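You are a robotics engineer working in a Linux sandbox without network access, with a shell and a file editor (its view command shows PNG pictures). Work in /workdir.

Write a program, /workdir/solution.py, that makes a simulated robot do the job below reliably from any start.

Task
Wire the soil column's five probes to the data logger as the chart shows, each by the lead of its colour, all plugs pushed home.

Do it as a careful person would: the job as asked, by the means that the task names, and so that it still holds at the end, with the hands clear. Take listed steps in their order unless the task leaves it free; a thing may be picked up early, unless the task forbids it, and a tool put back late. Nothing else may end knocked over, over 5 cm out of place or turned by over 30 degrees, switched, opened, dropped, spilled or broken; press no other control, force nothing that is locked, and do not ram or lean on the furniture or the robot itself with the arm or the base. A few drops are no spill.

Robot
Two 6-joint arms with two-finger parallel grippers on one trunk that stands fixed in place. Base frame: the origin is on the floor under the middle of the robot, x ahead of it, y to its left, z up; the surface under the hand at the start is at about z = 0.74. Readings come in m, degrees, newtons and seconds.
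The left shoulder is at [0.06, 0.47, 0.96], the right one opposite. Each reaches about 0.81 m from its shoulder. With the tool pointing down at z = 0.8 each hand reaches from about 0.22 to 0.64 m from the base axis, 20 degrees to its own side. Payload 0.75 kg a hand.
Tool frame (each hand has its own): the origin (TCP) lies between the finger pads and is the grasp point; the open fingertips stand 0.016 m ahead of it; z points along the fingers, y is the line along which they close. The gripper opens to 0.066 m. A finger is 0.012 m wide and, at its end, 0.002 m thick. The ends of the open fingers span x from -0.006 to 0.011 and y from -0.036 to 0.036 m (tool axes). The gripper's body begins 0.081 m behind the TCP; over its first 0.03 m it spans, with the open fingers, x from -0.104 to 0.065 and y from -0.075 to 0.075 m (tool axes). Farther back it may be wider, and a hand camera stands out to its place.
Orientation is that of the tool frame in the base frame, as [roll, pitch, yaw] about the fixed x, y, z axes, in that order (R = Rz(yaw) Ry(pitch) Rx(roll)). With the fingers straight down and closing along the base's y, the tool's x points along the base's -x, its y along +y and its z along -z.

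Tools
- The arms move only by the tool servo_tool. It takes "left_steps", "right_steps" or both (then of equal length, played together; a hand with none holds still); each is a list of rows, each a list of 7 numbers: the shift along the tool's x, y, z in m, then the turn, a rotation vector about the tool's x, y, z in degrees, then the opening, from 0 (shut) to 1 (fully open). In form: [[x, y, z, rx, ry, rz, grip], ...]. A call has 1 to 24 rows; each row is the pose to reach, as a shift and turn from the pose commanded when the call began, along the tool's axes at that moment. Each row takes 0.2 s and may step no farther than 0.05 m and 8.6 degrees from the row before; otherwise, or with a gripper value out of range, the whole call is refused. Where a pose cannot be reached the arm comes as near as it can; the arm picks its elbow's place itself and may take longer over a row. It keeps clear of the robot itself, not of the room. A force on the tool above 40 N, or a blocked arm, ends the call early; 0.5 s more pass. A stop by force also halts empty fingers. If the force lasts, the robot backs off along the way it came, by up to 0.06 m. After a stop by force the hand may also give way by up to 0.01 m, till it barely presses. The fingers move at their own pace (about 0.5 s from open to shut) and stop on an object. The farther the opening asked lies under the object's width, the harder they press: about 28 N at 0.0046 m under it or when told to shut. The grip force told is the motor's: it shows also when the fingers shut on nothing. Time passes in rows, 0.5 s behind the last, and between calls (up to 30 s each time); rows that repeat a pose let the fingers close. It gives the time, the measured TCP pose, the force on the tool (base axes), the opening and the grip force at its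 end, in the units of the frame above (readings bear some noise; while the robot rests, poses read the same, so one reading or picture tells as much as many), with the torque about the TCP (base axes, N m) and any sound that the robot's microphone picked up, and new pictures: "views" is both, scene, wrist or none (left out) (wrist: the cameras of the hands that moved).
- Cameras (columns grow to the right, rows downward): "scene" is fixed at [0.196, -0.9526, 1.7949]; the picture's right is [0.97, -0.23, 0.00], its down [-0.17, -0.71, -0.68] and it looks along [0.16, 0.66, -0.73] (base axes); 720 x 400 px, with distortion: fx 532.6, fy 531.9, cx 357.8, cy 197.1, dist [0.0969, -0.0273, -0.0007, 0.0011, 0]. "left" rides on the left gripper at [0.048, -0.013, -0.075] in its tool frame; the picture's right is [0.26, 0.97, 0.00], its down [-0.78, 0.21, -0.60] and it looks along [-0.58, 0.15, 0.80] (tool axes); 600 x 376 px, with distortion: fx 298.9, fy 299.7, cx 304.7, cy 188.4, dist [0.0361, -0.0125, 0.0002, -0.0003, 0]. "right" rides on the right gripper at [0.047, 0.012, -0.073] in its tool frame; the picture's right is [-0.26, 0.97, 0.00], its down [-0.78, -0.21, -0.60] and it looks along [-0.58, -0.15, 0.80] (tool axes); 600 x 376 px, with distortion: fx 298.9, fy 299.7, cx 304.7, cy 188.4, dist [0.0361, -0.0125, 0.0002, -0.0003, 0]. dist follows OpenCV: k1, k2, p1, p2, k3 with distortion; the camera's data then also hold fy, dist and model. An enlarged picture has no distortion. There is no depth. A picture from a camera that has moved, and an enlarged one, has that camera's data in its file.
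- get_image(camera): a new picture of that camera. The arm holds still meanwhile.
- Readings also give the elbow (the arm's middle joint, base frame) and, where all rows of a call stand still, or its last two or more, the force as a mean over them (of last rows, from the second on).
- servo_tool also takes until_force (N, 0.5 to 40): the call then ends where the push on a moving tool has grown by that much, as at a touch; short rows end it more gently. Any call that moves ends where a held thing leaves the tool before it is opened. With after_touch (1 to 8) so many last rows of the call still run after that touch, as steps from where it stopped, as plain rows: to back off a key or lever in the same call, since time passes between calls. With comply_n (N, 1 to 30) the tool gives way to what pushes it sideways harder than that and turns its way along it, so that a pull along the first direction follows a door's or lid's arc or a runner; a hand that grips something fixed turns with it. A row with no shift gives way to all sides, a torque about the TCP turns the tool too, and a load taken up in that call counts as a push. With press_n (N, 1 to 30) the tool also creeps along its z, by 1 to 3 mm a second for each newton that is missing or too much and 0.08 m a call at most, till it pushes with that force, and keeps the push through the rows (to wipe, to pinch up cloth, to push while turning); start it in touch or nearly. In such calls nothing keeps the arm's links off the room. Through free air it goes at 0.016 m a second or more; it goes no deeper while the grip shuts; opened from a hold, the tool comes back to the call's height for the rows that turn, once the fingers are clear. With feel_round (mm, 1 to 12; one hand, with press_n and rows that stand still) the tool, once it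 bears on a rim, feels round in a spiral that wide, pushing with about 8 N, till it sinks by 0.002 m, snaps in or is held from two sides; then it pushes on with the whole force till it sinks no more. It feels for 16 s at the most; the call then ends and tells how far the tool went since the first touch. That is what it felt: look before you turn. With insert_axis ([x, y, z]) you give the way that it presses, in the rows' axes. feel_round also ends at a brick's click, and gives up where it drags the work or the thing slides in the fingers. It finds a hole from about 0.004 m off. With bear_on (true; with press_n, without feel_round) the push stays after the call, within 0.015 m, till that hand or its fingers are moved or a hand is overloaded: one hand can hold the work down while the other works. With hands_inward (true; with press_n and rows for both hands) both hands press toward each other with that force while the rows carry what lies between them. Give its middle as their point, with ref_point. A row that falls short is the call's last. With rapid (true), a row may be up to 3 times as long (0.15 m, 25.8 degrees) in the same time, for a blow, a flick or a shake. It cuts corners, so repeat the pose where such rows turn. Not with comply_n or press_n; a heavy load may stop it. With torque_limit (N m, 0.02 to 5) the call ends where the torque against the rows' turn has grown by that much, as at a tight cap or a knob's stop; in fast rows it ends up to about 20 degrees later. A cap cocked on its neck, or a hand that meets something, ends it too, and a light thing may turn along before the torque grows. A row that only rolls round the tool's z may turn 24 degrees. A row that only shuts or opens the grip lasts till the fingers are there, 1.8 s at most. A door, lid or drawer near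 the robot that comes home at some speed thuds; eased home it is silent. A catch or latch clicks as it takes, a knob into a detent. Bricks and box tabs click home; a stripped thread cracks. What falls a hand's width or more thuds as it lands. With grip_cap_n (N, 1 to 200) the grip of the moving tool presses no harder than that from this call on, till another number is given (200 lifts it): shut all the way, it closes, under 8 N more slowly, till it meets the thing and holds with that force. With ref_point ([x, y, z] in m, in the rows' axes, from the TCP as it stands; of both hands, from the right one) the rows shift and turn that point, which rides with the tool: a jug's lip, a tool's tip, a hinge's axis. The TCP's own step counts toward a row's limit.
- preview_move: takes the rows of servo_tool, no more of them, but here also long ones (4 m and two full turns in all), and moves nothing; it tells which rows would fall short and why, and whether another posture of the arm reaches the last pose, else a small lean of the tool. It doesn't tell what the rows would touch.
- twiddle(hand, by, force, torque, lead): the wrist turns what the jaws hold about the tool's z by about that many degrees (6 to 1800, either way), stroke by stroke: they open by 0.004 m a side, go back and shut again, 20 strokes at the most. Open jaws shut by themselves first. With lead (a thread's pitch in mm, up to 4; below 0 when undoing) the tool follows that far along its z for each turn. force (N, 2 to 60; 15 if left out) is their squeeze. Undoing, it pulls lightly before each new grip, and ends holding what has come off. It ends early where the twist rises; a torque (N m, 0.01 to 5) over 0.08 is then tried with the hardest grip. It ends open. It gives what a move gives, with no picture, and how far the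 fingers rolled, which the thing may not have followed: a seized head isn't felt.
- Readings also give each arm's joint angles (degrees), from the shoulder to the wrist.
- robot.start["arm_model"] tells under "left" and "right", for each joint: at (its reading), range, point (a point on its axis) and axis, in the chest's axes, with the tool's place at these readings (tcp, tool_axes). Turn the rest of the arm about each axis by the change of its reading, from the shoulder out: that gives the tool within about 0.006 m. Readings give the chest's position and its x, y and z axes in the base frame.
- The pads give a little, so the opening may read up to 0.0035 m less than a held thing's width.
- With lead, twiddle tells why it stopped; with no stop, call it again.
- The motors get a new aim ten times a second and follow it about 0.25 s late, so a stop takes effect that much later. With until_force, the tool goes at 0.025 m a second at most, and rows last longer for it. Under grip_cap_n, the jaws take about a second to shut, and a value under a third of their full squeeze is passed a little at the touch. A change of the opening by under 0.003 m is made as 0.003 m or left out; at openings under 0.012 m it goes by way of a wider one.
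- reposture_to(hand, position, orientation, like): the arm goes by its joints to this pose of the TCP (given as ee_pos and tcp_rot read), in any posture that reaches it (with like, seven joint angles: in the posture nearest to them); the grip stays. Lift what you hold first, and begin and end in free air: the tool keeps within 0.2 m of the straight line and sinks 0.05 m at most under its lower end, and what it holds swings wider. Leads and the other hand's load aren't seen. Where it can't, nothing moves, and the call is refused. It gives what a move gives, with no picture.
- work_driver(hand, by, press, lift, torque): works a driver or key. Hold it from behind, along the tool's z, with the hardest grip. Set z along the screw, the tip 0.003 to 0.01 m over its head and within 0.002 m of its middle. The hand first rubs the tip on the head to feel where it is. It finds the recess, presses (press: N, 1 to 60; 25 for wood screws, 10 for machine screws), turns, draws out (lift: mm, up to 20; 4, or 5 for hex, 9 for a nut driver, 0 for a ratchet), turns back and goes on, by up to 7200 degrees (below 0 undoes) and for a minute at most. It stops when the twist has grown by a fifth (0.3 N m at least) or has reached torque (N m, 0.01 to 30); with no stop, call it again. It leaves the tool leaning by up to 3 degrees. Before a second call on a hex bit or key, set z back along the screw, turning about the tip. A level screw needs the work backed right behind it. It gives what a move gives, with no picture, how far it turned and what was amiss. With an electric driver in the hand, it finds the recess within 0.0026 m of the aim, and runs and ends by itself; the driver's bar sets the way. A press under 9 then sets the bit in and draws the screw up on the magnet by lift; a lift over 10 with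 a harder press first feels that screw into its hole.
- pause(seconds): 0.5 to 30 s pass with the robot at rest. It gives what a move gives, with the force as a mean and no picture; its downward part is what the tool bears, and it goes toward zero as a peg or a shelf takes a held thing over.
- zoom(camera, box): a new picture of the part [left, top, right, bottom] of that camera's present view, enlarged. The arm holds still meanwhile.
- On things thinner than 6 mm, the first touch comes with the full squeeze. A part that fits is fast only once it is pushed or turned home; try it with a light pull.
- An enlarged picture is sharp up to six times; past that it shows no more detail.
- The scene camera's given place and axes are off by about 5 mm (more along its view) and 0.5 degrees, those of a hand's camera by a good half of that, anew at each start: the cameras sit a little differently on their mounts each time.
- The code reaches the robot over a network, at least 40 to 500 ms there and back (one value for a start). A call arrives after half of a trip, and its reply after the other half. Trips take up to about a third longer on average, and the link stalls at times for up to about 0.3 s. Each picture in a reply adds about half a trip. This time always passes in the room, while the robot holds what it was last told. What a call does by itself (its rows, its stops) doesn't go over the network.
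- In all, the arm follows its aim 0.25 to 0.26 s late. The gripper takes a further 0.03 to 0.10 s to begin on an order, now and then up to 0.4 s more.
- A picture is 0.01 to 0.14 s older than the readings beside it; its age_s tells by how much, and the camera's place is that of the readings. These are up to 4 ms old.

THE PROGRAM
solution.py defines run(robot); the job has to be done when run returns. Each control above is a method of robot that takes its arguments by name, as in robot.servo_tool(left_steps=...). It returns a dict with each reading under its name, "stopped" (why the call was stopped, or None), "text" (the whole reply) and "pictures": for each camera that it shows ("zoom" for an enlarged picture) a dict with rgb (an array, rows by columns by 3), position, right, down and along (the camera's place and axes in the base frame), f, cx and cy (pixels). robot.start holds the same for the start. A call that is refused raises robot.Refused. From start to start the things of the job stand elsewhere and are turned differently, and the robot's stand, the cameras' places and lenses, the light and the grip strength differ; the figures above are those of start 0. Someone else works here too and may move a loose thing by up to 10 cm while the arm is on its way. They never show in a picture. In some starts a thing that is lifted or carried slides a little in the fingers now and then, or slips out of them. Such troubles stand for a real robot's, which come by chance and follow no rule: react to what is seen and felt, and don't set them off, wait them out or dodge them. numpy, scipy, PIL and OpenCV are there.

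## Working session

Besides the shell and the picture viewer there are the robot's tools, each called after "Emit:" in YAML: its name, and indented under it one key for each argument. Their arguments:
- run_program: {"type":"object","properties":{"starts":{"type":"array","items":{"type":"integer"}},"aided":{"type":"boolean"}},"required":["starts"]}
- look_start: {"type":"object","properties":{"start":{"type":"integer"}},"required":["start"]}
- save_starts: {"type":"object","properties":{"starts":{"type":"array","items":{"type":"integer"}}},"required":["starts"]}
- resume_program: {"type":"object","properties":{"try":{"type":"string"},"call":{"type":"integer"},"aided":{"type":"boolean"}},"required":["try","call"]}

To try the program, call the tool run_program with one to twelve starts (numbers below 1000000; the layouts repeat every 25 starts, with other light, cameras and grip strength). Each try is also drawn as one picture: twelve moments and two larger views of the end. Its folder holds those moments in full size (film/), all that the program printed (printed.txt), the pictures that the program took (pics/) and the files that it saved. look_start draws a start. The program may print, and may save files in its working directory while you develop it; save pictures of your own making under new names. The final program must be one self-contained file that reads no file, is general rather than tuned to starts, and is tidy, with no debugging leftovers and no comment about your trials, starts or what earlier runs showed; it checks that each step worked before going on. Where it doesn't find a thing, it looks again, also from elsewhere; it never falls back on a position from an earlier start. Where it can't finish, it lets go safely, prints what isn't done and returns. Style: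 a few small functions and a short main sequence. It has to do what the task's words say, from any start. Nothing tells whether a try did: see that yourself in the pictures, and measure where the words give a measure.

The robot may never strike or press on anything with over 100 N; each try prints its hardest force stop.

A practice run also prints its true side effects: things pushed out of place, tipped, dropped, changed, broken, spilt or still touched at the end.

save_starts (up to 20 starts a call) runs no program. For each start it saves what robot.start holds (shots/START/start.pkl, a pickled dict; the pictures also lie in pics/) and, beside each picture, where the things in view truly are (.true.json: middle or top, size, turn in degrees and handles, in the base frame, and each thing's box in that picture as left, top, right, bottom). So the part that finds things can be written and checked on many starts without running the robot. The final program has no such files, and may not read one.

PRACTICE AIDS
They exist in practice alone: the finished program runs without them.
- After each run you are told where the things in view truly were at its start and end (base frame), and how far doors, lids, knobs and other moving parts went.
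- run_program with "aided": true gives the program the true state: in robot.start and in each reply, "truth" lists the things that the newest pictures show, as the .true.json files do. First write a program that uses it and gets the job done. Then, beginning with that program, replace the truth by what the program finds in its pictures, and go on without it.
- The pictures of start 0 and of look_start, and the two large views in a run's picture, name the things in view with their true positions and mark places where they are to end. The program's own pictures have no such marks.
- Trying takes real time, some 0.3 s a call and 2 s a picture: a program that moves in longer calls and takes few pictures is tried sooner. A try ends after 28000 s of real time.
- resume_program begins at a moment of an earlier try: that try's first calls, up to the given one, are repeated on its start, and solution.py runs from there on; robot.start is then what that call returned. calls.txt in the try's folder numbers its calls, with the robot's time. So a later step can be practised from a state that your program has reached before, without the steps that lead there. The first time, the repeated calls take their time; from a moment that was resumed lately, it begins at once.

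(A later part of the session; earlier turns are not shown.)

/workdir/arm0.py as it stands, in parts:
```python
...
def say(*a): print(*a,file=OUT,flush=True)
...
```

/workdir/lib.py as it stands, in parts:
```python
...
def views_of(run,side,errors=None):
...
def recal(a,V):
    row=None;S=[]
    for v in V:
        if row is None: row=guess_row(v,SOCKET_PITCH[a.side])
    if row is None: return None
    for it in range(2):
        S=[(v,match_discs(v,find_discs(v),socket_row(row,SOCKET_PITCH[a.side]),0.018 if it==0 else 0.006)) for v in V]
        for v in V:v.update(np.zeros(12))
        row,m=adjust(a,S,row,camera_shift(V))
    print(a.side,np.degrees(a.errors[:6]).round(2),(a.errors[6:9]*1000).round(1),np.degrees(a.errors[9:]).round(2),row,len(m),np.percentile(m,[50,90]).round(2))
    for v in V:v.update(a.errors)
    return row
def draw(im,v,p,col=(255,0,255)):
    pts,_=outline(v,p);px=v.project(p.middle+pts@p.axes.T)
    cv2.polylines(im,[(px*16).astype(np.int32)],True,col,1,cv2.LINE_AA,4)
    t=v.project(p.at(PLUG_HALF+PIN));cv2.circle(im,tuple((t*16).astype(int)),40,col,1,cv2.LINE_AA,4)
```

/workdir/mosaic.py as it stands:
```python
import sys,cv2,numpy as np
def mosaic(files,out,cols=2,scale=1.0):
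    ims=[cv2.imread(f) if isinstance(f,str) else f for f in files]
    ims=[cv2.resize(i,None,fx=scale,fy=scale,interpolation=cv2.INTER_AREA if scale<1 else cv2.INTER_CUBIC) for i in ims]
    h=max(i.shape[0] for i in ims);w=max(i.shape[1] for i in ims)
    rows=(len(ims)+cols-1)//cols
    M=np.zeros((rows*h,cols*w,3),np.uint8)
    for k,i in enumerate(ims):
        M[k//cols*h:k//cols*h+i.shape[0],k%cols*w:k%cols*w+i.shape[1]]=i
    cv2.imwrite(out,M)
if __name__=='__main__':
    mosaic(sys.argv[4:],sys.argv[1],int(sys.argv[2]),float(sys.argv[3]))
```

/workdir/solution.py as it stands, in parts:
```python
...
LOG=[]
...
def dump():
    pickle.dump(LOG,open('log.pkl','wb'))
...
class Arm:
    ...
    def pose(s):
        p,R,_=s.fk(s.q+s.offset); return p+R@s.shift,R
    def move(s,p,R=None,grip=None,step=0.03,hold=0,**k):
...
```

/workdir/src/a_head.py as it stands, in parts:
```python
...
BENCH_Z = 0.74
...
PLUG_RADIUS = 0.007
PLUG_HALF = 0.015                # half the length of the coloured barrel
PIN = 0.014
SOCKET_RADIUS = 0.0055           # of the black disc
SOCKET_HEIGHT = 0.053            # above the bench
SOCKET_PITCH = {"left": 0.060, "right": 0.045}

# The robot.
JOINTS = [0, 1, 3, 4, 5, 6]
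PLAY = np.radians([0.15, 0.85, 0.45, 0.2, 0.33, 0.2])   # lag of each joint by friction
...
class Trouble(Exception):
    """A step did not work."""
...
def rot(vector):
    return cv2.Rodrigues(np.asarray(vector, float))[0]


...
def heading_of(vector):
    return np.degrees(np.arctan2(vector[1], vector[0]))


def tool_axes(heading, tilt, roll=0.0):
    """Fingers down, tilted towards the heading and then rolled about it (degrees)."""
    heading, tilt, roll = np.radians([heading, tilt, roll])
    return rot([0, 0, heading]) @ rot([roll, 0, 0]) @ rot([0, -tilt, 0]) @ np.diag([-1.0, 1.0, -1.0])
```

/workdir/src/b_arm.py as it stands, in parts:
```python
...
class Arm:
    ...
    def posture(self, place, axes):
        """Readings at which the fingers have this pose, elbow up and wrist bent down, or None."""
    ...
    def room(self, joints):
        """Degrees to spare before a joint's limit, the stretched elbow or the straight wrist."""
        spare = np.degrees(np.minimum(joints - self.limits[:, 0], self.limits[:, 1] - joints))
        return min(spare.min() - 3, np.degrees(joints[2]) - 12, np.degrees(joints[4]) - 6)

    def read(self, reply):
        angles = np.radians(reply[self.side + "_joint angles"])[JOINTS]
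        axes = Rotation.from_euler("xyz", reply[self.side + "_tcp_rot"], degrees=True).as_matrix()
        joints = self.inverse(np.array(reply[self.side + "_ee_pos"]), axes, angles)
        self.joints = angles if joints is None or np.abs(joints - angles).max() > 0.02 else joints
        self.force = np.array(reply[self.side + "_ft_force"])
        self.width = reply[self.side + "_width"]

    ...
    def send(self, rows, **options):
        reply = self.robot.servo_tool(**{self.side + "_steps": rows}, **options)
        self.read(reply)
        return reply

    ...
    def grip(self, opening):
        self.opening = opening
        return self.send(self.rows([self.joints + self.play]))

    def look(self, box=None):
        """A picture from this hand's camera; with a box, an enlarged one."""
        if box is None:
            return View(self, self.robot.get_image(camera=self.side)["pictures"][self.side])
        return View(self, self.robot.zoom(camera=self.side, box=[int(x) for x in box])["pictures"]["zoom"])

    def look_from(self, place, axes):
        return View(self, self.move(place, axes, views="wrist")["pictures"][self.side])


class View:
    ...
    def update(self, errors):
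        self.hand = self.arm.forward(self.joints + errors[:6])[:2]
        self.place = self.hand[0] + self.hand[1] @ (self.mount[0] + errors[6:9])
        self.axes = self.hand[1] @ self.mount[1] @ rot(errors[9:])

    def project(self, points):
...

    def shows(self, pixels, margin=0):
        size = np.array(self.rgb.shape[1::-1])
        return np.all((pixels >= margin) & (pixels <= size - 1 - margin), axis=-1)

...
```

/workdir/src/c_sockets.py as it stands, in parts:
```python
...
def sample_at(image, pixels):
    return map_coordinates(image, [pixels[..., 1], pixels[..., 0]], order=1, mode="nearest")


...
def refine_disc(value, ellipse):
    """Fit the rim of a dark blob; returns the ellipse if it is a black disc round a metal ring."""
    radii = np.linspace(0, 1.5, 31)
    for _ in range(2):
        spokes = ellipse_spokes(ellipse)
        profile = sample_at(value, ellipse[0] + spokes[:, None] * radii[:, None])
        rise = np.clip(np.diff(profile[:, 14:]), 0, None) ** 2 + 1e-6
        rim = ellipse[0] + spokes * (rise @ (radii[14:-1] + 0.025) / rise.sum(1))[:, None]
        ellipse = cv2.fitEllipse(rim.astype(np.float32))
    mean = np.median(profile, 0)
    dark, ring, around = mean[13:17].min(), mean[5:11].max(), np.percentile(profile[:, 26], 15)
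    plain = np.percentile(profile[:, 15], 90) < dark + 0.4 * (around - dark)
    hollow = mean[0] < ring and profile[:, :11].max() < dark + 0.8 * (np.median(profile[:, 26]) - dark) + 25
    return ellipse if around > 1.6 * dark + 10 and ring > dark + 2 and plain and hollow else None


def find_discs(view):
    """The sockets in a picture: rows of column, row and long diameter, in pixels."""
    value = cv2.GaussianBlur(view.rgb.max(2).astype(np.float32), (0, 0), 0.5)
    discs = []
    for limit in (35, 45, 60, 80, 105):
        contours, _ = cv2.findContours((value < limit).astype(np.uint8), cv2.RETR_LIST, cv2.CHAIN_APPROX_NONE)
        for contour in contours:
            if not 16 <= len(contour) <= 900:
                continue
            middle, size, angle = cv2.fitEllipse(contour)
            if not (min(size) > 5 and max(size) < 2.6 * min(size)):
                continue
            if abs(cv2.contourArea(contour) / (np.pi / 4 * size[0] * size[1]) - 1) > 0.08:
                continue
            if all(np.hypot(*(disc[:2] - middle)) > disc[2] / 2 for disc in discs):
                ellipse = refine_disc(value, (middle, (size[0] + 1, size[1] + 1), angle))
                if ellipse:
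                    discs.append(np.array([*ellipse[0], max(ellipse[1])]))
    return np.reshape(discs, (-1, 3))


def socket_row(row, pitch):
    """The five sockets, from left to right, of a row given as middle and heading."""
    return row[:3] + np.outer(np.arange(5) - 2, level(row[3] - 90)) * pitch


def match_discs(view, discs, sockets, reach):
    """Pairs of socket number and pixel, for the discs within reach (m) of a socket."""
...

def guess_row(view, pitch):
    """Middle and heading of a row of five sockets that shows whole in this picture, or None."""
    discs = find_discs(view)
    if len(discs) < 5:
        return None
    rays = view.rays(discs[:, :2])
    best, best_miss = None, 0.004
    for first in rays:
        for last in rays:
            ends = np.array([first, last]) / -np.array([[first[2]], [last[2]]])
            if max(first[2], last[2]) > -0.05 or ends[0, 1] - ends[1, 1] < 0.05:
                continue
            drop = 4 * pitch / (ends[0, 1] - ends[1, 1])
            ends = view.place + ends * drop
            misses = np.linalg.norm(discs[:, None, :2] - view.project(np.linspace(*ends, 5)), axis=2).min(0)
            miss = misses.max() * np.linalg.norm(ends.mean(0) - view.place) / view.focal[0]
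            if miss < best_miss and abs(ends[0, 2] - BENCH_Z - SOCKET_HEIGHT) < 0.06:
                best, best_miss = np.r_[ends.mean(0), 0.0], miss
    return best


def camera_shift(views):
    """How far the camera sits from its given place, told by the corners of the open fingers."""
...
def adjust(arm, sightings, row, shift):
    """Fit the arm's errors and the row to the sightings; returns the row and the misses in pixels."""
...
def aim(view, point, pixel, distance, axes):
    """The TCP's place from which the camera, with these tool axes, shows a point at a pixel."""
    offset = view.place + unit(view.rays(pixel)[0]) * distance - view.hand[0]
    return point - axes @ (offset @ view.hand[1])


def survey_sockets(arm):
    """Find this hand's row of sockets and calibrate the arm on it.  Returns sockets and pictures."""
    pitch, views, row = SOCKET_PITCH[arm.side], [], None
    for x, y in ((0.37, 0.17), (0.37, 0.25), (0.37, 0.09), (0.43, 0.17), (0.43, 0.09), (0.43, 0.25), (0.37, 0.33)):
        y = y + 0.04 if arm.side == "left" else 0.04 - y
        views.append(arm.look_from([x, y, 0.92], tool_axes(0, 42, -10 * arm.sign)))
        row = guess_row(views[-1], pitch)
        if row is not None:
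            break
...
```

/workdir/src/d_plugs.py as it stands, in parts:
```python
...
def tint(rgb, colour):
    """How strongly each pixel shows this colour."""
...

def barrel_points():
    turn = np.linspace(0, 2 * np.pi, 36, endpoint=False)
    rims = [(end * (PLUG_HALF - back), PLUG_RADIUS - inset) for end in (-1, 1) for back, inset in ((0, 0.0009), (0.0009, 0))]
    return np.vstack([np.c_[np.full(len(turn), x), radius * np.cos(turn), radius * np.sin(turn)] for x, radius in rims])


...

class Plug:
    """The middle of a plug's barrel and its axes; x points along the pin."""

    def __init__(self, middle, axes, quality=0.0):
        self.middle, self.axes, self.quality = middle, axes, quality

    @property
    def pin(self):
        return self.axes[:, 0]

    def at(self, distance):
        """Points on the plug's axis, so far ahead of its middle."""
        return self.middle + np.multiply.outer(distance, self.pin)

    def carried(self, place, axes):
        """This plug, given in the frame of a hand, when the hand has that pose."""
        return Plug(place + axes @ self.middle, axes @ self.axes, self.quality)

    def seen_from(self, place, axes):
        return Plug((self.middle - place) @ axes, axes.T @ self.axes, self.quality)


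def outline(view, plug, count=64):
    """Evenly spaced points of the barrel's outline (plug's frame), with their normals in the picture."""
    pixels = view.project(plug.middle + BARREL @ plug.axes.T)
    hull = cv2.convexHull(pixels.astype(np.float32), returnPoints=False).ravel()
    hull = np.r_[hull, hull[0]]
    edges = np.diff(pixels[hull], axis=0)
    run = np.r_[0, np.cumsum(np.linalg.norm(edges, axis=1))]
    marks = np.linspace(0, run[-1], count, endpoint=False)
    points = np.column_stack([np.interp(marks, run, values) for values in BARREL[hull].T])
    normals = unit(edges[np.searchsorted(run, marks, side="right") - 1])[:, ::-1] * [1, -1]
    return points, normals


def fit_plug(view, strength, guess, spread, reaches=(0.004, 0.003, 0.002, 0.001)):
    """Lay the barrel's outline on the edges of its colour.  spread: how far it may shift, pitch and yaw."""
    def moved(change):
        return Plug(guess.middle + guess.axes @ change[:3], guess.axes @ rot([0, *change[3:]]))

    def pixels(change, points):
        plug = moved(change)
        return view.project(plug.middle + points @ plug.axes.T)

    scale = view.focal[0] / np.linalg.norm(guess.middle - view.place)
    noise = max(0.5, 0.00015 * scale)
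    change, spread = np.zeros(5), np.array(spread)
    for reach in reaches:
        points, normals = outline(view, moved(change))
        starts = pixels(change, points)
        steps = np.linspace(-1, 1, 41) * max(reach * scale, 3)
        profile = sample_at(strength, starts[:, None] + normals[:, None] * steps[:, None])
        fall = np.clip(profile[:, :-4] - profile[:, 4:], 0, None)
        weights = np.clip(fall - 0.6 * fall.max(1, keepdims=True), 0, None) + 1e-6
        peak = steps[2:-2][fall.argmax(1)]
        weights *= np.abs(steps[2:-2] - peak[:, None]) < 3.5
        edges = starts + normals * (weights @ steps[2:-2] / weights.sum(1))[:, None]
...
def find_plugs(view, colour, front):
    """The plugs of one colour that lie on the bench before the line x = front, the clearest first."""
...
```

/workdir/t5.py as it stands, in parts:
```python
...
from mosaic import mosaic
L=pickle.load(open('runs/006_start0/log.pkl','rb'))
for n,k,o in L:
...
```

View /workdir/v/a.png

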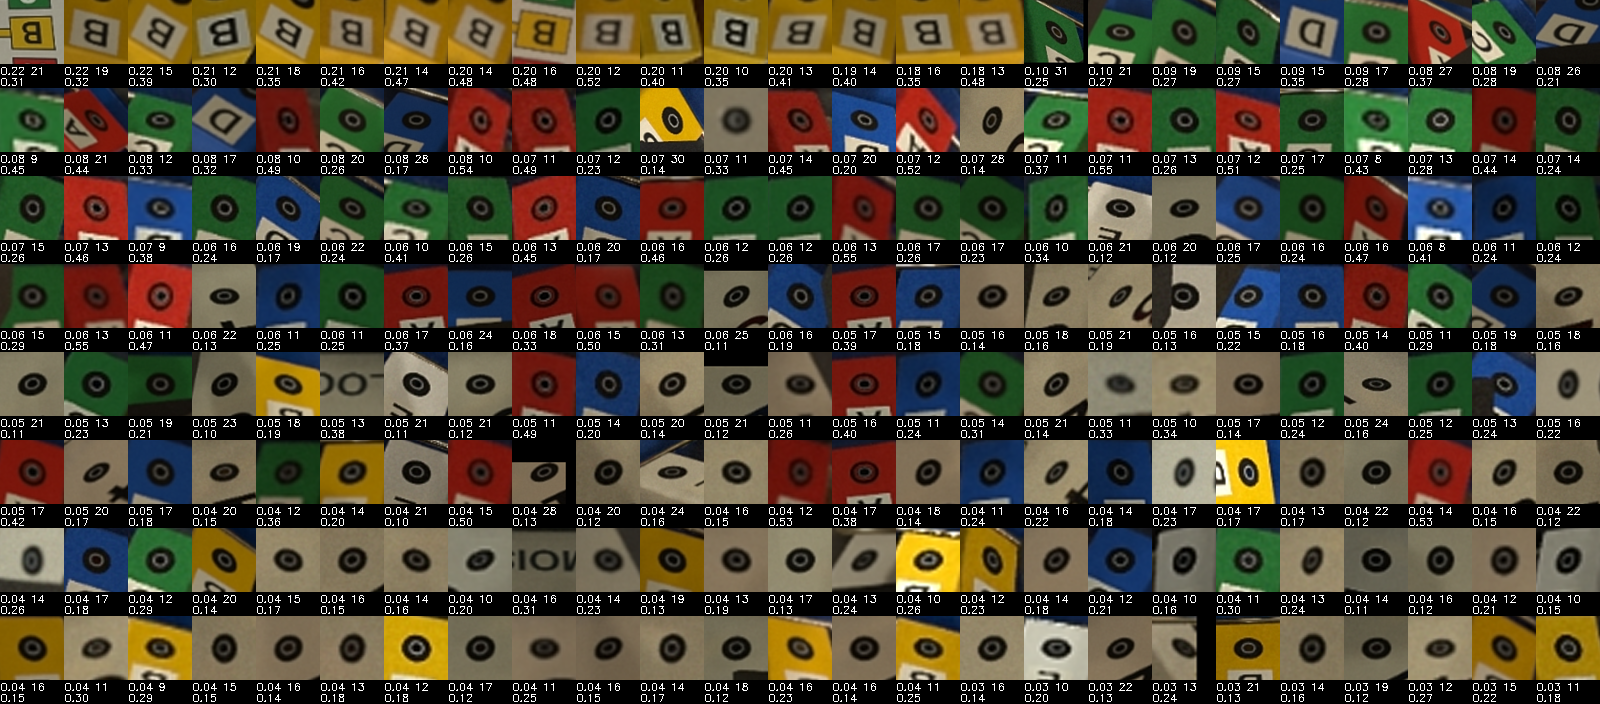

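```bash
cd /workdir; python3 - <<'EOF'
s=open('src/c_sockets.py').read()
a=s.index("    mean = np.median(profile, 0)");b=s.index("def find_discs")
s=s[:a]+'''    mean = np.median(profile, 0)
    dark, around = mean[13:17].min(), mean[26]
    clear = np.percentile(profile[:, 26], 15) > 1.5 * dark + 8
    even = np.abs(profile - mean)[:, :17].mean() < 0.13 * (around - dark)
    hollow = mean[0] < dark + 0.5 * (around - dark) and mean[5:11].max() > dark + 2
    return ellipse if clear and even and hollow else None


'''+s[b:]
open('src/c_sockets.py','w').write(s)
EOF
cat > t10.py <<'EOF'
from lib import *
def colour_of(v,d):
    t=np.linspace(0,6.28,16);px=d[:2]+0.68*d[2]*np.c_[np.cos(t),np.sin(t)]
    c=np.median([sample_at(v.rgb[...,k].astype(float),px) for k in range(3)],1)
    s=[tint(c,k) for k in COLOURS[:4]]
    return int(np.argmax(s)) if max(s)>0.2*c.max() else 4
for run in ('runs/005_start0','runs/005_start8','runs/005_start21','runs/007_start12','runs/007_start19'):
    a,V=views_of(run,'left');V=[v for v in V if not v.zoom]
    S=[(v,[(colour_of(v,d),d[:2]) for d in find_discs(v)]) for v in V]
    shift=camera_shift(V)
    for free in (0,1):
        expected=np.r_[np.zeros(6),shift,np.zeros(3),0.55,0.25,0.793,0,0.06,np.zeros(15)]
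        spread=np.r_[np.radians([0.3,1,1,2,2,2]),[0.0005]*3,np.radians([0.3]*3),0.1,0.1,0.02,5,0.01,[0.01 if free else 1e-6]*15]
        def mis(g):
            so=socket_row(g[12:16],g[16])+g[17:].reshape(5,3);r=[]
            for v,p in S:
                v.update(g[:12]);r+=[v.project(so[n])-px for n,px in p]
            return np.ravel(r)
        g=expected
        for it in range(2):
            g=least_squares(lambda g:np.r_[mis(g)/0.4,(g-expected)/spread],g,x_scale=spread,loss='soft_l1' if it==0 else 'linear').x
            m=np.linalg.norm(mis(g).reshape(-1,2),axis=1)
            k=iter(m);S=[(v,[q for q in p if next(k)<4]) for v,p in S]
        print(run,len(m),np.percentile(m,[50,90]).round(2),np.degrees(g[:6]).round(2),(g[6:9]*1000).round(1),g[12:17])
        if free: print((socket_row(g[12:16],g[16])+g[17:].reshape(5,3)).T)
EOF
python3 t10.py
```

```text
runs/005_start0 25 [0.36 0.83] [-0.01  0.36  0.53  0.82  0.37  0.75] [ 4.8  0.3 -7.7] [ 0.5326  0.1776  0.7893 -0.2106  0.0702]
runs/005_start0 25 [0.35 0.65] [-0.01  0.9   0.39  0.84  0.34  0.84] [ 4.8  0.1 -7.9] [ 0.5317  0.1785  0.7861 -0.2615  0.0687]
[[0.5323 0.532  0.5318 0.532  0.5303]
 [0.3181 0.2481 0.1777 0.1076 0.0404]
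 [0.7862 0.7858 0.7854 0.7848 0.7867]]
runs/005_start8 25 [0.67 1.39] [-0.   -0.4   0.14  1.34  3.92  0.54] [ 4.6  1.9 -0.8] [ 0.5752  0.2274  0.7971 -0.3318  0.0701]
runs/005_start8 25 [0.5  0.88] [-0.    0.33 -0.07  1.37  3.95  0.88] [ 4.7  1.4 -1.2] [0.5736 0.2277 0.7924 0.2386 0.0691]
[[0.5731 0.5738 0.5744 0.5708 0.5764]
 [0.3674 0.2981 0.2281 0.1575 0.0875]
 [0.794  0.793  0.7918 0.7929 0.79  ]]
runs/005_start21 38 [0.75 1.4 ] [ 0.   -0.1  -0.34  2.78 -2.62 -1.48] [-3.2  2.5 -0.5] [ 0.5494  0.3205  0.7976 -0.875   0.0703]
runs/005_start21 38 [0.69 1.13] [ 0.    0.55 -0.5   2.8  -2.65 -1.32] [-3.6  2.4 -0.7] [ 0.5484  0.3204  0.7934 -0.4221  0.0692]
[[0.5494 0.5493 0.5486 0.5478 0.5469]
 [0.4606 0.3905 0.3207 0.2505 0.1803]
 [0.7946 0.7943 0.7932 0.7929 0.7923]]
runs/007_start12 30 [0.36 0.68] [-0.   -0.21 -0.75 -0.02 -2.32 -4.34] [ 1.8  3.3 -4. ] [0.6034 0.179  0.8012 0.0003 0.0703]
runs/007_start12 30 [0.41 0.63] [-0.   -0.04 -0.81 -0.   -2.31 -4.27] [ 1.7  3.2 -4.1] [0.6033 0.1791 0.7997 0.1036 0.0694]
[[0.6034 0.6032 0.6033 0.6025 0.6045]
 [0.3197 0.2493 0.179  0.109  0.038 ]
 [0.8002 0.8003 0.8    0.8003 0.7994]]
runs/007_start19 40 [0.41 0.89] [ 0.01  0.57 -0.33 -3.68 -0.61  2.19] [-4.2 -1.5  3.7] [0.5963 0.2943 0.7949 1.6594 0.07  ]
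runs/007_start19 40 [0.4 0.8] [ 0.01  0.82 -0.45 -3.7  -0.61  2.13] [-4.2 -1.5  3.5] [0.5961 0.2945 0.7938 1.4949 0.069 ]
[[0.591  0.5943 0.5965 0.5988 0.6003]
 [0.4342 0.3647 0.2947 0.2246 0.1549]
 [0.795  0.7942 0.7937 0.7932 0.7932]]
```

```bash
cd /workdir; sed -i 's/"left": 0.060/"left": 0.070/' src/a_head.py; ls runs/006_start0/pics | head -40; cat > t9.py <<'EOF'
from lib import *
a,V=views_of('runs/006_start0','right')
ims=[]
for v in V:
    if v.width<0.02:
        im=v.rgb[...,::-1].copy();cv2.putText(im,str(v.call),(5,20),0,0.6,(0,255,255),2);ims.append(im)
mosaic(ims[:9],'v/a.png',3,1.0)
EOF
python3 t9.py
```

```text
000_left.json
000_left.png
000_right.json
000_right.png
000_scene.json
000_scene.png
003_right.json
003_right.png
012_right.json
012_right.png
013_right.json
013_right.png
014_right.json
014_right.png
015_right.json
015_right.png
016_zoom.json
016_zoom.png
029_right.json
029_right.png
037_right.json
037_right.png
038_right.json
038_right.png
039_right.json
039_right.png
040_right.json
040_right.png
042_zoom.json
042_zoom.png
056_right.json
056_right.png
064_right.json
064_right.png
065_right.json
065_right.png
067_right.json
067_right.png
068_right.json
068_right.png
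```

View /workdir/v/a.png

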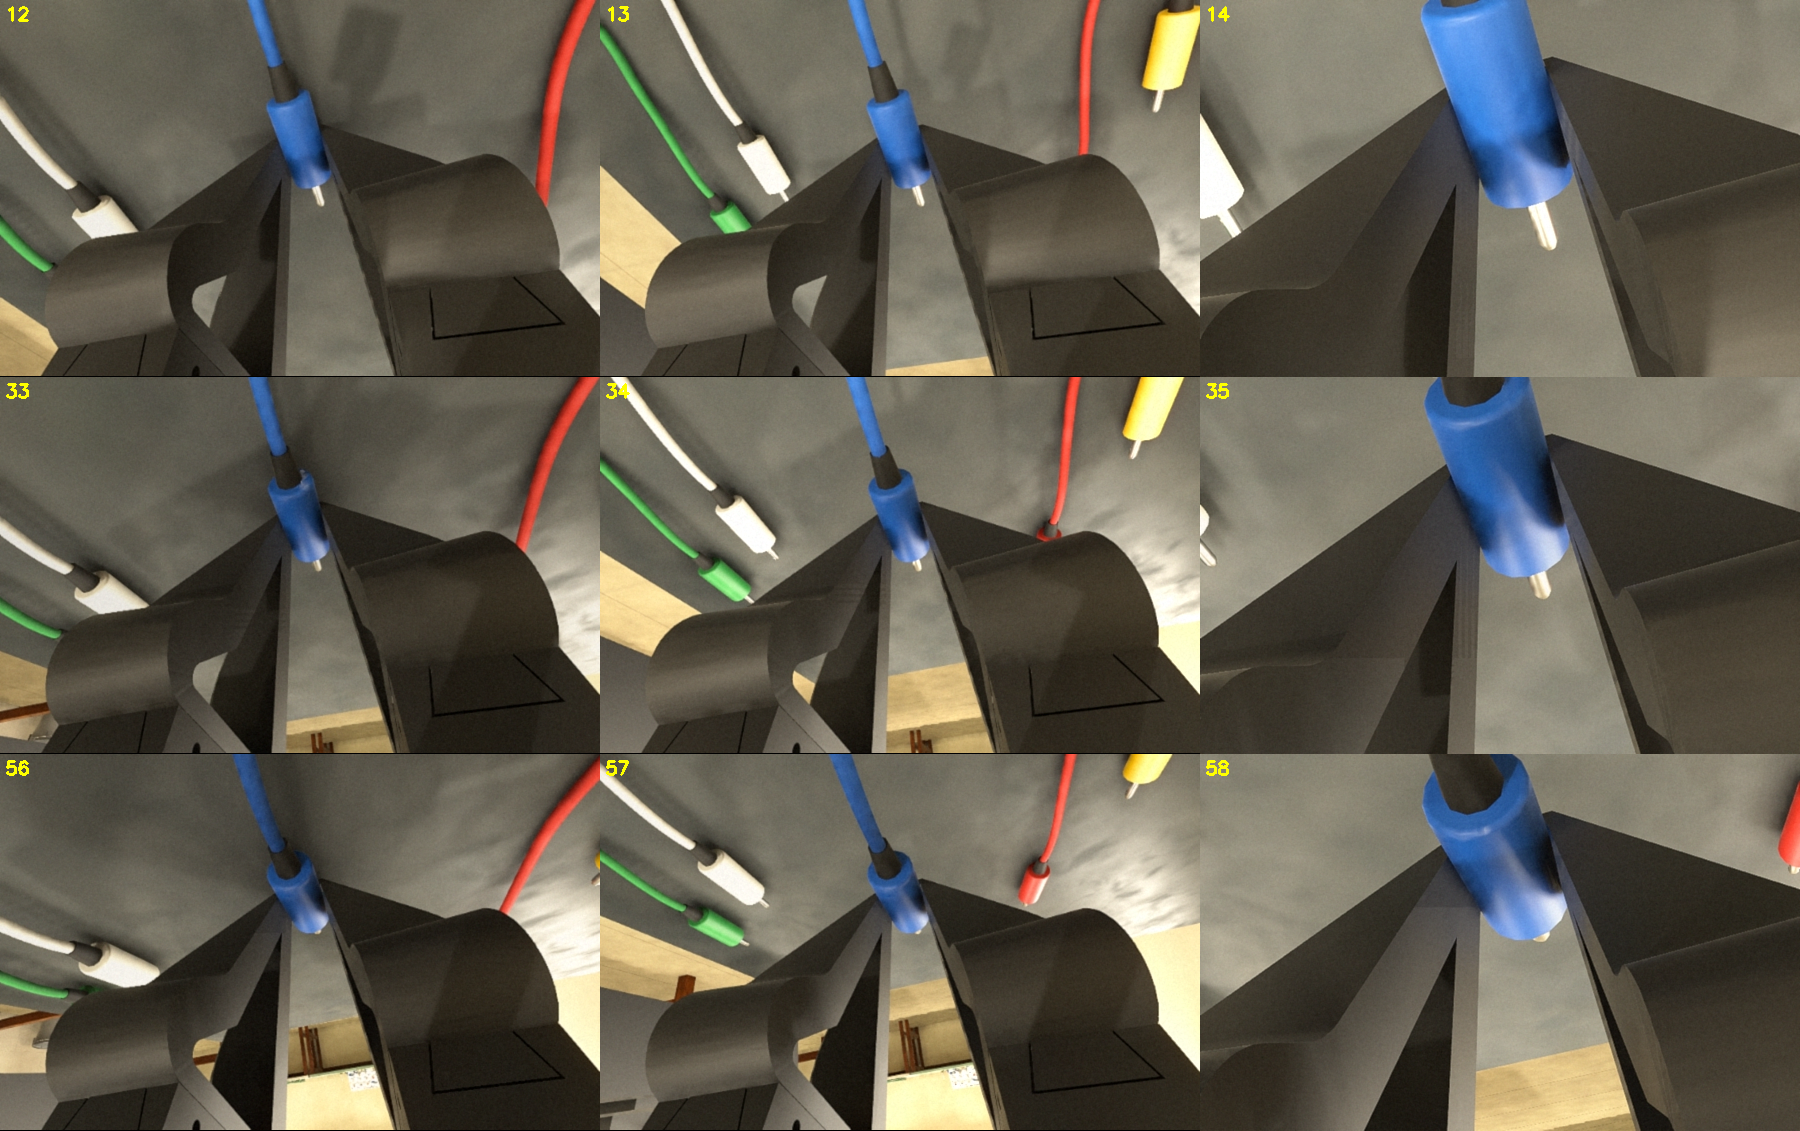

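```bash
cd /workdir; python3 - <<'EOF'
s=open('src/c_sockets.py').read()
a=s.index("def survey_sockets")
s=s[:a]+'''def find_row(arm, views):
    """Look about until one picture shows all five of this hand's sockets."""
    axes = tool_axes(0, 38, -12 * arm.sign)
    for x, y in ((0.38, 0.0), (0.44, 0.0), (0.38, 0.1), (0.38, -0.1), (0.44, 0.1), (0.44, -0.1), (0.33, 0.0)):
        place = np.array([x, ROW_Y[arm.side] + y, 0.92])
        for _ in range(3):
            if arm.posture(place, axes) is None:
                break
            view = arm.look_from(place, axes)
            views.append(view)
            discs = find_discs(view)
            row = guess_row(view, discs)
            if row is not None:
                return row
            if len(discs) < 2:
                break
            seen = np.median(view.on_level(discs[:, :2], BENCH_Z + SOCKET_HEIGHT), axis=0)
            place = aim(view, seen, (view.middle[0], 60), 0.26, axes)
    raise Trouble(f"the {arm.side} hand's sockets were not found")


def survey_sockets(arm):
    """Find this hand's row of sockets and calibrate the arm on it."""
    pitch, views = SOCKET_PITCH[arm.side], []
    row = find_row(arm, views)
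    sightings = [(views[-1], match_discs(views[-1], find_discs(views[-1]), socket_row(row, pitch), 0.008))]
    for heading, tilt, roll, distance, shift in SURVEY:
        axes = tool_axes(heading * arm.sign, tilt, roll * arm.sign)
        place = aim(views[-1], row[:3] + [0, shift * pitch * arm.sign, 0], (views[-1].middle[0], 65), distance, axes)
        if arm.posture(place, axes) is not None:
            views.append(arm.look_from(place, axes))
            pairs = match_discs(views[-1], find_discs(views[-1]), socket_row(row, pitch), 0.35 * pitch)
            sightings.append((views[-1], pairs))
            row, misses = adjust(arm, sightings, row, np.zeros(3))
    for view in views:
        view.update(np.zeros(12))
    row, misses = adjust(arm, sightings, row, camera_shift(views))
    say(arm.side, 'cal', np.degrees(arm.errors[:6]).round(2), (arm.errors[6:9]*1000).round(1), np.degrees(arm.errors[9:]).round(2), row, len(misses), np.percentile(misses,[50,90]).round(2), [len(p) for v,p in sightings])
    if len(misses) < 15 or np.median(misses) > 1.5:
        raise Trouble("the arm could not be calibrated")
    for view in views:
        view.update(arm.errors)
    return [Part(place, rot([0, 0, np.radians(row[3])])) for place in socket_row(row, pitch)], views


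# Heading, tilt and roll of the hand, the camera's distance, and the socket at which it aims.
SURVEY = ((0, 22, -30, 0.19, 0), (-25, 15, -25, 0.19, 0), (-30, 20, 15, 0.21, 0), (0, 2, 0, 0.21, 0.5),
          (25, 15, -10, 0.21, 0), (-10, 28, -12, 0.17, -1), (0, 25, -12, 0.17, 1))


'''
s=s.replace('''def guess_row(view, pitch):''','''def guess_row(view, discs):''').replace('''    discs = find_discs(view)
    if len(discs) < 5:
        return None
    rays = view.rays(discs[:, :2])
''','''    if len(discs) < 5:
        return None
    rays, pitch = view.rays(discs[:, :2]), SOCKET_PITCH[view.arm.side]
''')
open('src/c_sockets.py','w').write(s)

s=open('src/b_arm.py').read()
s=s.replace('''    def shows(self''','''    def on_level(self, pixels, height):
        """Where the rays through these pixels meet a level plane."""
        rays = self.rays(pixels)
        return self.place + rays * (height - self.place[2]) / np.minimum(rays[:, 2:], -0.05)

    def shows(self''')
open('src/b_arm.py','w').write(s)
s=open('src/a_head.py').read()
s=s.replace('''
# The robot.''','''ROW_Y = {"left": 0.22, "right": -0.15}      # where each hand begins to look for its sockets

# The robot.''')
open('src/a_head.py','w').write(s)

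s=open('src/d_plugs.py').read()
s=s.replace('class Plug:','class Part:').replace('Plug(','Part(')
s=s.replace('''"""The middle of a plug's barrel and its axes; x points along the pin."""''','''"""A plug (its barrel's middle) or a socket (its mouth); x points the way the pin goes in."""''')
a=s.index('def barrel_points');b=s.index('class Part')
s=s[:a]+'''def rim(x, radius):
    turn = np.linspace(0, 2 * np.pi, 36, endpoint=False)
    return np.c_[np.full(len(turn), x), radius * np.cos(turn), radius * np.sin(turn)]


BARREL = np.vstack([rim(end * (PLUG_HALF - back), PLUG_RADIUS - inset)
                    for end in (-1, 1) for back, inset in ((0, 0.0009), (0.0009, 0))])
DISC = rim(0, SOCKET_RADIUS)


'''+s[b:]
s=s.replace('def outline(view, plug, count=64)','def outline(view, shape, plug, count=64)').replace('plug.middle + BARREL @','plug.middle + shape @').replace('BARREL[hull]','shape[hull]')
s=s.replace('def fit_plug(view, strength, guess,','def fit_outline(view, strength, shape, guess,').replace('outline(view, moved(change))','outline(view, shape, moved(change))').replace('fit_plug(view, strength, guess,','fit_outline(view, strength, BARREL, guess,')
open('src/d_plugs.py','w').write(s)
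s=open('lib.py').read()
s=s.replace("guess_row(v,SOCKET_PITCH[a.side])","guess_row(v,find_discs(v))").replace("def draw(im,v,p,col=(255,0,255)):\n    pts,_=outline(v,p)","def draw(im,v,p,col=(255,0,255),shape=BARREL):\n    pts,_=outline(v,shape,p)").replace("    t=v.project(p.at(PLUG_HALF+PIN))","    t=v.project(p.at(PLUG_HALF+PIN if shape is BARREL else 0))")
open('lib.py','w').write(s)
EOF
cat > t11.py <<'EOF'
from lib import *
for side in ('left','right'):
    a,V=views_of('runs/007_start12',side);v=V[1]
    for x,y in ((0.38, 0.0), (0.44, 0.0), (0.38, 0.1), (0.38, -0.1), (0.44, 0.1), (0.44, -0.1), (0.33, 0.0)):
        j=a.posture(np.array([x,ROW_Y[side]+y,0.92]),tool_axes(0,38,-12*a.sign));print(side,x,y,None if j is None else (np.degrees(j).round(),round(a.room(j))))
    for sp in SURVEY:
        heading,tilt,roll,distance,shift=sp;r=[]
        for x in (0.53,0.6):
          for y in ((0.18,0.33) if side=='left' else (-0.24,-0.09)):
            axes = tool_axes(heading * a.sign, tilt, roll * a.sign)
            place=aim(v,np.array([x,y,0.793])+[0,shift*SOCKET_PITCH[side]*a.sign,0],(v.middle[0],65),distance,axes)
            j=a.posture(place,axes);r.append(None if j is None else round(a.room(j)))
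        print(sp,(place-[x,y,0.793]).round(3),r)
EOF
python3 t11.py
```

```text
left 0.38 0.0 (array([ 48.,  -0., 129., -52.,  26.,  94.]), 20)
left 0.44 0.0 (array([ 40.,   7., 119., -44.,  23.,  80.]), 17)
left 0.38 0.1 (array([ 31., -11., 141., -41.,  15.,  71.]), 9)
left 0.38 -0.1 (array([ 58.,  13., 111., -48.,  36.,  98.]), 30)
left 0.44 0.1 (array([ 25.,  -2., 131., -27.,  13.,  53.]), 7)
left 0.44 -0.1 (array([ 51.,  18., 102., -43.,  33.,  86.]), 27)
left 0.33 0.0 (array([ 56.,  -5., 135., -55.,  31., 104.]), 25)
(0, 22, -30, 0.19, 0) [-0.038  0.052  0.088] [19, 31, 26, 35]
(-25, 15, -25, 0.19, 0) [-0.004  0.052  0.096] [37, 40, 23, 27]
(-30, 20, 15, 0.21, 0) [-0.055 -0.005  0.116] [44, 33, 33, 37]
(0, 2, 0, 0.21, 0.5) [-0.006  0.034  0.128] [30, 42, None, 27]
(25, 15, -10, 0.21, 0) [-0.041  0.004  0.122] [42, 40, 31, 43]
(-10, 28, -12, 0.17, -1) [-0.031 -0.045  0.081] [24, 17, 29, 24]
(0, 25, -12, 0.17, 1) [-0.031  0.09   0.082] [21, 21, 28, 27]
right 0.38 0.0 (array([ 56.,   9., 117., -50.,  33.,  97.]), 27)
right 0.44 0.0 (array([ 48.,  15., 108., -44.,  30.,  86.]), 24)
right 0.38 0.1 (array([ 63.,  22.,  95., -44.,  43.,  96.]), 37)
right 0.38 -0.1 (array([ 44.,  -4., 133., -51.,  23.,  91.]), 17)
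right 0.44 0.1 (array([ 56.,  28.,  87., -40.,  41.,  86.]), 35)
right 0.44 -0.1 (array([ 36.,   4., 123., -42.,  20.,  76.]), 14)
right 0.33 0.0 (array([ 63.,   5., 122., -53.,  36., 106.]), 30)
(0, 22, -30, 0.19, 0) [-0.039 -0.052  0.088] [23, 17, 29, 26]
(-25, 15, -25, 0.19, 0) [-0.004 -0.052  0.096] [39, 30, 26, 14]
(-30, 20, 15, 0.21, 0) [-0.056  0.004  0.116] [40, 31, 40, 19]
(0, 2, 0, 0.21, 0.5) [-0.007 -0.022  0.129] [35, 10, 18, None]
(25, 15, -10, 0.21, 0) [-0.041 -0.004  0.122] [44, 30, 37, 16]
(-10, 28, -12, 0.17, -1) [-0.032  0.02   0.081] [18, 30, 26, 21]
(0, 25, -12, 0.17, 1) [-0.031 -0.065  0.082] [20, 28, 26, 30]
```

```bash
cd /workdir; sed -i 's/(0, 22, -30, 0.19, 0), (-25, 15, -25, 0.19, 0)/(0, 22, -30, 0.2, 0), (-25, 15, -25, 0.2, 0)/; s/0.17, -1), (0, 25, -12, 0.17, 1)/0.18, -1), (0, 25, -12, 0.18, 1)/' src/c_sockets.py
cat > e5.py <<'EOF'

def settle(arm, place, axes, tolerance=0.001, tries=3):
    for _ in range(tries):
        arm.move(place, axes)
        if np.linalg.norm(arm.pose()[0] - place) < tolerance:
            break

def zoom_on(arm, view, points, margin):
    px = view.project(points)
    low, high = px.min(0) - margin, px.max(0) + margin
    half = max((high - low)[0] / 600, (high - low)[1] / 376) * np.array([300, 188])
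    mid = np.clip((low + high) / 2, half, np.array([600, 376]) - half)
    return arm.look(np.r_[mid - half, mid + half])

def now(arm, view):
    import copy
    v = copy.copy(view); v.joints = arm.joints; v.update(arm.errors); return v

def fit_socket(view, guess):
    value = cv2.GaussianBlur(view.rgb.max(2).astype(np.float32), (0, 0), 0.6)
    return fit_outline(view, value.max() - value, DISC, guess, [0.003, 0.01, 0.01, 0.005, 0.005], (0.003,0.002,0.001))

def main(robot):
    arm = Arm(robot, 'right')
    sockets, views = survey_sockets(arm)
    say('sockets', np.array([s.middle for s in sockets]).T)
    colour='blue'
    T=[t for e in LOG for t in e[2].get('truth',[]) if t['name'].startswith(colour) and 'plug' in t['name'] and t['centre'][1]<0]
    c=np.array(T[-1]['centre']); say(T[-1])
    axes=tool_axes(-70,10)
    view=arm.look_from(aim(views[-1],c,(300,80),0.17,axes),axes)
    plugs=[p for p in find_plugs(view,colour,0.55) if np.linalg.norm(p.middle-c)<0.03]
    plug=plugs[0]; say('plug',plug.middle,heading_of(plug.pin),plug.quality,plug.evidence)
    HELD=np.array([-0.001,0,0.008])
    axes=tool_axes(heading_of(plug.pin),15)
    arm.opening=0.032
    view=arm.look_from(plug.middle-axes@HELD+0.03*UP,axes)
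    plug=fit_outline(view,cv2.GaussianBlur(tint(view.rgb,colour),(0,0),0.6),BARREL,plug,[0.01,0.01,0.003,0.04,0.2])
    say('plug',plug.middle,heading_of(plug.pin),plug.quality)
    axes=tool_axes(heading_of(plug.pin),15)
    arm.move(plug.middle-axes@HELD+0.012*UP,axes)
    arm.move(plug.middle-axes@HELD-0.008*UP,axes,until_force=6,step=0.005)
    arm.grip(0)
    held=plug.seen_from(*arm.pose()); say('held',held.middle,held.pin,arm.width)
    arm.move(arm.pose()[0]+0.06*UP,axes)
    held.middle[1]=0
    v=zoom_on(arm,now(arm,view),held.carried(*arm.pose()).at(np.array([-0.015,0.03])),25)
    held=fit_outline(v,cv2.GaussianBlur(tint(v.rgb,colour),(0,0),1),BARREL,held.carried(*arm.pose()),[0.005,0.002,0.004,0.05,0.03]).seen_from(*arm.pose())
    say('held',held.middle,held.pin,held.quality)
    socket=sockets[4]
    def hand_for(gap):
        base=tool_axes(heading_of(socket.pin),15,10)
        turn=np.cross(base@held.pin,socket.pin)
        axes=rot(turn)@base
        return socket.at(-gap-PIN-PLUG_HALF)-axes@held.middle,axes
    p,R=hand_for(0.07)
    arm.move(p+0.02*UP,R)
    for gap in (0.05,0.03,0.015,0.005):
        arm.move(*hand_for(gap),views='wrist')
        v=zoom_on(arm,now(arm,view),np.vstack([held.carried(*arm.pose()).at(np.array([-0.015])),socket.middle]),25)
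        s=fit_socket(v,socket)
        h=fit_outline(v,cv2.GaussianBlur(tint(v.rgb,colour),(0,0),1),BARREL,held.carried(*arm.pose()),[0.003,0.002,0.003,0.05,0.03]).seen_from(*arm.pose())
        say('gap',gap,'socket',s.middle,s.quality,'held',h.middle,h.pin,h.quality,'tip-socket',(held.carried(*arm.pose()).at(PIN+PLUG_HALF)-s.middle)*1000)
        if s.quality>0.5: socket=Part(s.middle,socket.axes)
    axis=(socket.pin@arm.pose()[1]).tolist()
    def report(o):
        say(len(LOG)-1,o['text'][:300],'\n tip',(held.carried(*arm.pose()).at(PIN+PLUG_HALF)-socket.middle)*1000,arm.force,o['t'])
        zoom_on(arm,now(arm,view),np.vstack([held.carried(*arm.pose()).at(np.array([-0.015])),socket.middle]),25)
    report(arm.send([[0]*7]*5,press_n=6,insert_axis=axis))
    report(arm.send([[0]*7]*5,press_n=20,insert_axis=axis,feel_round=5))
    pickle.dump((arm.errors,held.middle,held.axes,socket.middle),open('state.pkl','wb'))
    report(arm.grip(0.024))
    arm.move(arm.pose()[0]+0.05*UP-0.02*socket.pin,views='wrist')
    arm.opening=0.066
    arm.move(arm.pose()[0]+0.02*UP+0.02*socket.pin,views='wrist')
EOF
cat src/*.py e5.py > solution.py
```

```text
(no output)
```

Emit:
run_program:
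  starts: [0,12]
  aided: true

```text
start 0: the program ran to its end; ended at 70 s after 33 calls; force stops 0; side effects: none; picture: runs/008_start0/film.png
truly, at the start (base frame, m): red lead middle [0.492, -0.068, 0.743]; red plug middle [0.525, 0.294, 0.747], turned 180.0 degrees; red plug middle [0.458, -0.431, 0.747], turned -4.0 degrees; yellow lead middle [0.505, 0.019, 0.744]; yellow plug middle [0.519, 0.382, 0.747], turned -4.0 degrees; yellow plug middle [0.494, -0.345, 0.747], turned 178.0 degrees; green lead middle [0.262, -0.02, 0.743]; green plug middle [0.272, 0.345, 0.747], turned 178.0 degrees; green plug middle [0.253, -0.385, 0.747], turned 173.0 degrees; blue lead middle [0.374, 0.036, 0.743]; blue plug middle [0.368, 0.401, 0.747], turned 164.0 degrees; blue plug middle [0.38, -0.329, 0.747], turned -180.0 degrees; white lead middle [0.304, 0.015, 0.743]; white plug middle [0.312, 0.38, 0.747], turned 4.0 degrees; white plug middle [0.295, -0.35, 0.747], turned 178.0 degrees
truly, at the end (base frame, m): red lead middle [0.492, -0.068, 0.743]; red plug middle [0.525, 0.294, 0.747], turned 180.0 degrees; red plug middle [0.458, -0.431, 0.747], turned -4.0 degrees; yellow lead middle [0.505, 0.019, 0.744]; yellow plug middle [0.52, 0.382, 0.747], turned -3.0 degrees; yellow plug middle [0.493, -0.345, 0.747], turned 175.0 degrees; green lead middle [0.262, -0.02, 0.743]; green plug middle [0.272, 0.345, 0.747], turned 178.0 degrees; green plug middle [0.253, -0.385, 0.747], turned 173.0 degrees; blue lead middle [0.388, -0.037, 0.744]; blue plug middle [0.369, 0.32, 0.747], turned 174.0 degrees; blue plug middle [0.518, -0.361, 0.749], turned -8.0 degrees; white lead middle [0.304, 0.015, 0.743]; white plug middle [0.312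, 0.38, 0.747], turned 4.0 degrees; white plug middle [0.295, -0.35, 0.747], turned 178.0 degrees

start 12: the program ran to its end; ended at 75 s after 33 calls; force stops 0; side effects: none; picture: runs/008_start12/film.png
truly, at the start (base frame, m): red lead middle [0.46, -0.105, 0.743]; red plug middle [0.436, 0.259, 0.747], turned 176.0 degrees; red plug middle [0.478, -0.47, 0.747], turned 4.0 degrees; yellow lead middle [0.521, 0.059, 0.743]; yellow plug middle [0.524, 0.42, 0.747], turned 3.0 degrees; yellow plug middle [0.419, -0.274, 0.747], turned 137.0 degrees; green lead middle [0.374, 0.108, 0.743]; green plug middle [0.422, 0.47, 0.747], turned 172.0 degrees; green plug middle [0.327, -0.254, 0.747], turned 167.0 degrees; blue lead middle [0.556, -0.114, 0.743]; blue plug middle [0.548, 0.248, 0.747], turned 99.0 degrees; blue plug middle [0.553, -0.476, 0.747], turned 178.0 degrees; white lead middle [0.432, -0.054, 0.744]; white plug middle [0.479, 0.301, 0.747], turned -178.0 degrees; white plug middle [0.364, -0.41, 0.747], turned 170.0 degrees
truly, at the end (base frame, m): red lead middle [0.46, -0.105, 0.743]; red plug middle [0.436, 0.259, 0.747], turned 169.0 degrees; red plug middle [0.477, -0.47, 0.747], turned 7.0 degrees; yellow lead middle [0.52, 0.059, 0.743]; yellow plug middle [0.524, 0.42, 0.747], turned 9.0 degrees; yellow plug middle [0.419, -0.275, 0.747], turned 134.0 degrees; green lead middle [0.374, 0.108, 0.743]; green plug middle [0.422, 0.47, 0.747], turned 172.0 degrees; green plug middle [0.327, -0.254, 0.747], turned 167.0 degrees; blue lead middle [0.523, -0.099, 0.745]; blue plug middle [0.547, 0.252, 0.747], turned 3.0 degrees; blue plug middle [0.512, -0.438, 0.747], turned -147.0 degrees; white lead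 middle [0.432, -0.054, 0.744]; white plug middle [0.479, 0.301, 0.747], turned -178.0 degrees; white plug middle [0.364, -0.41, 0.747], turned 170.0 degrees
```

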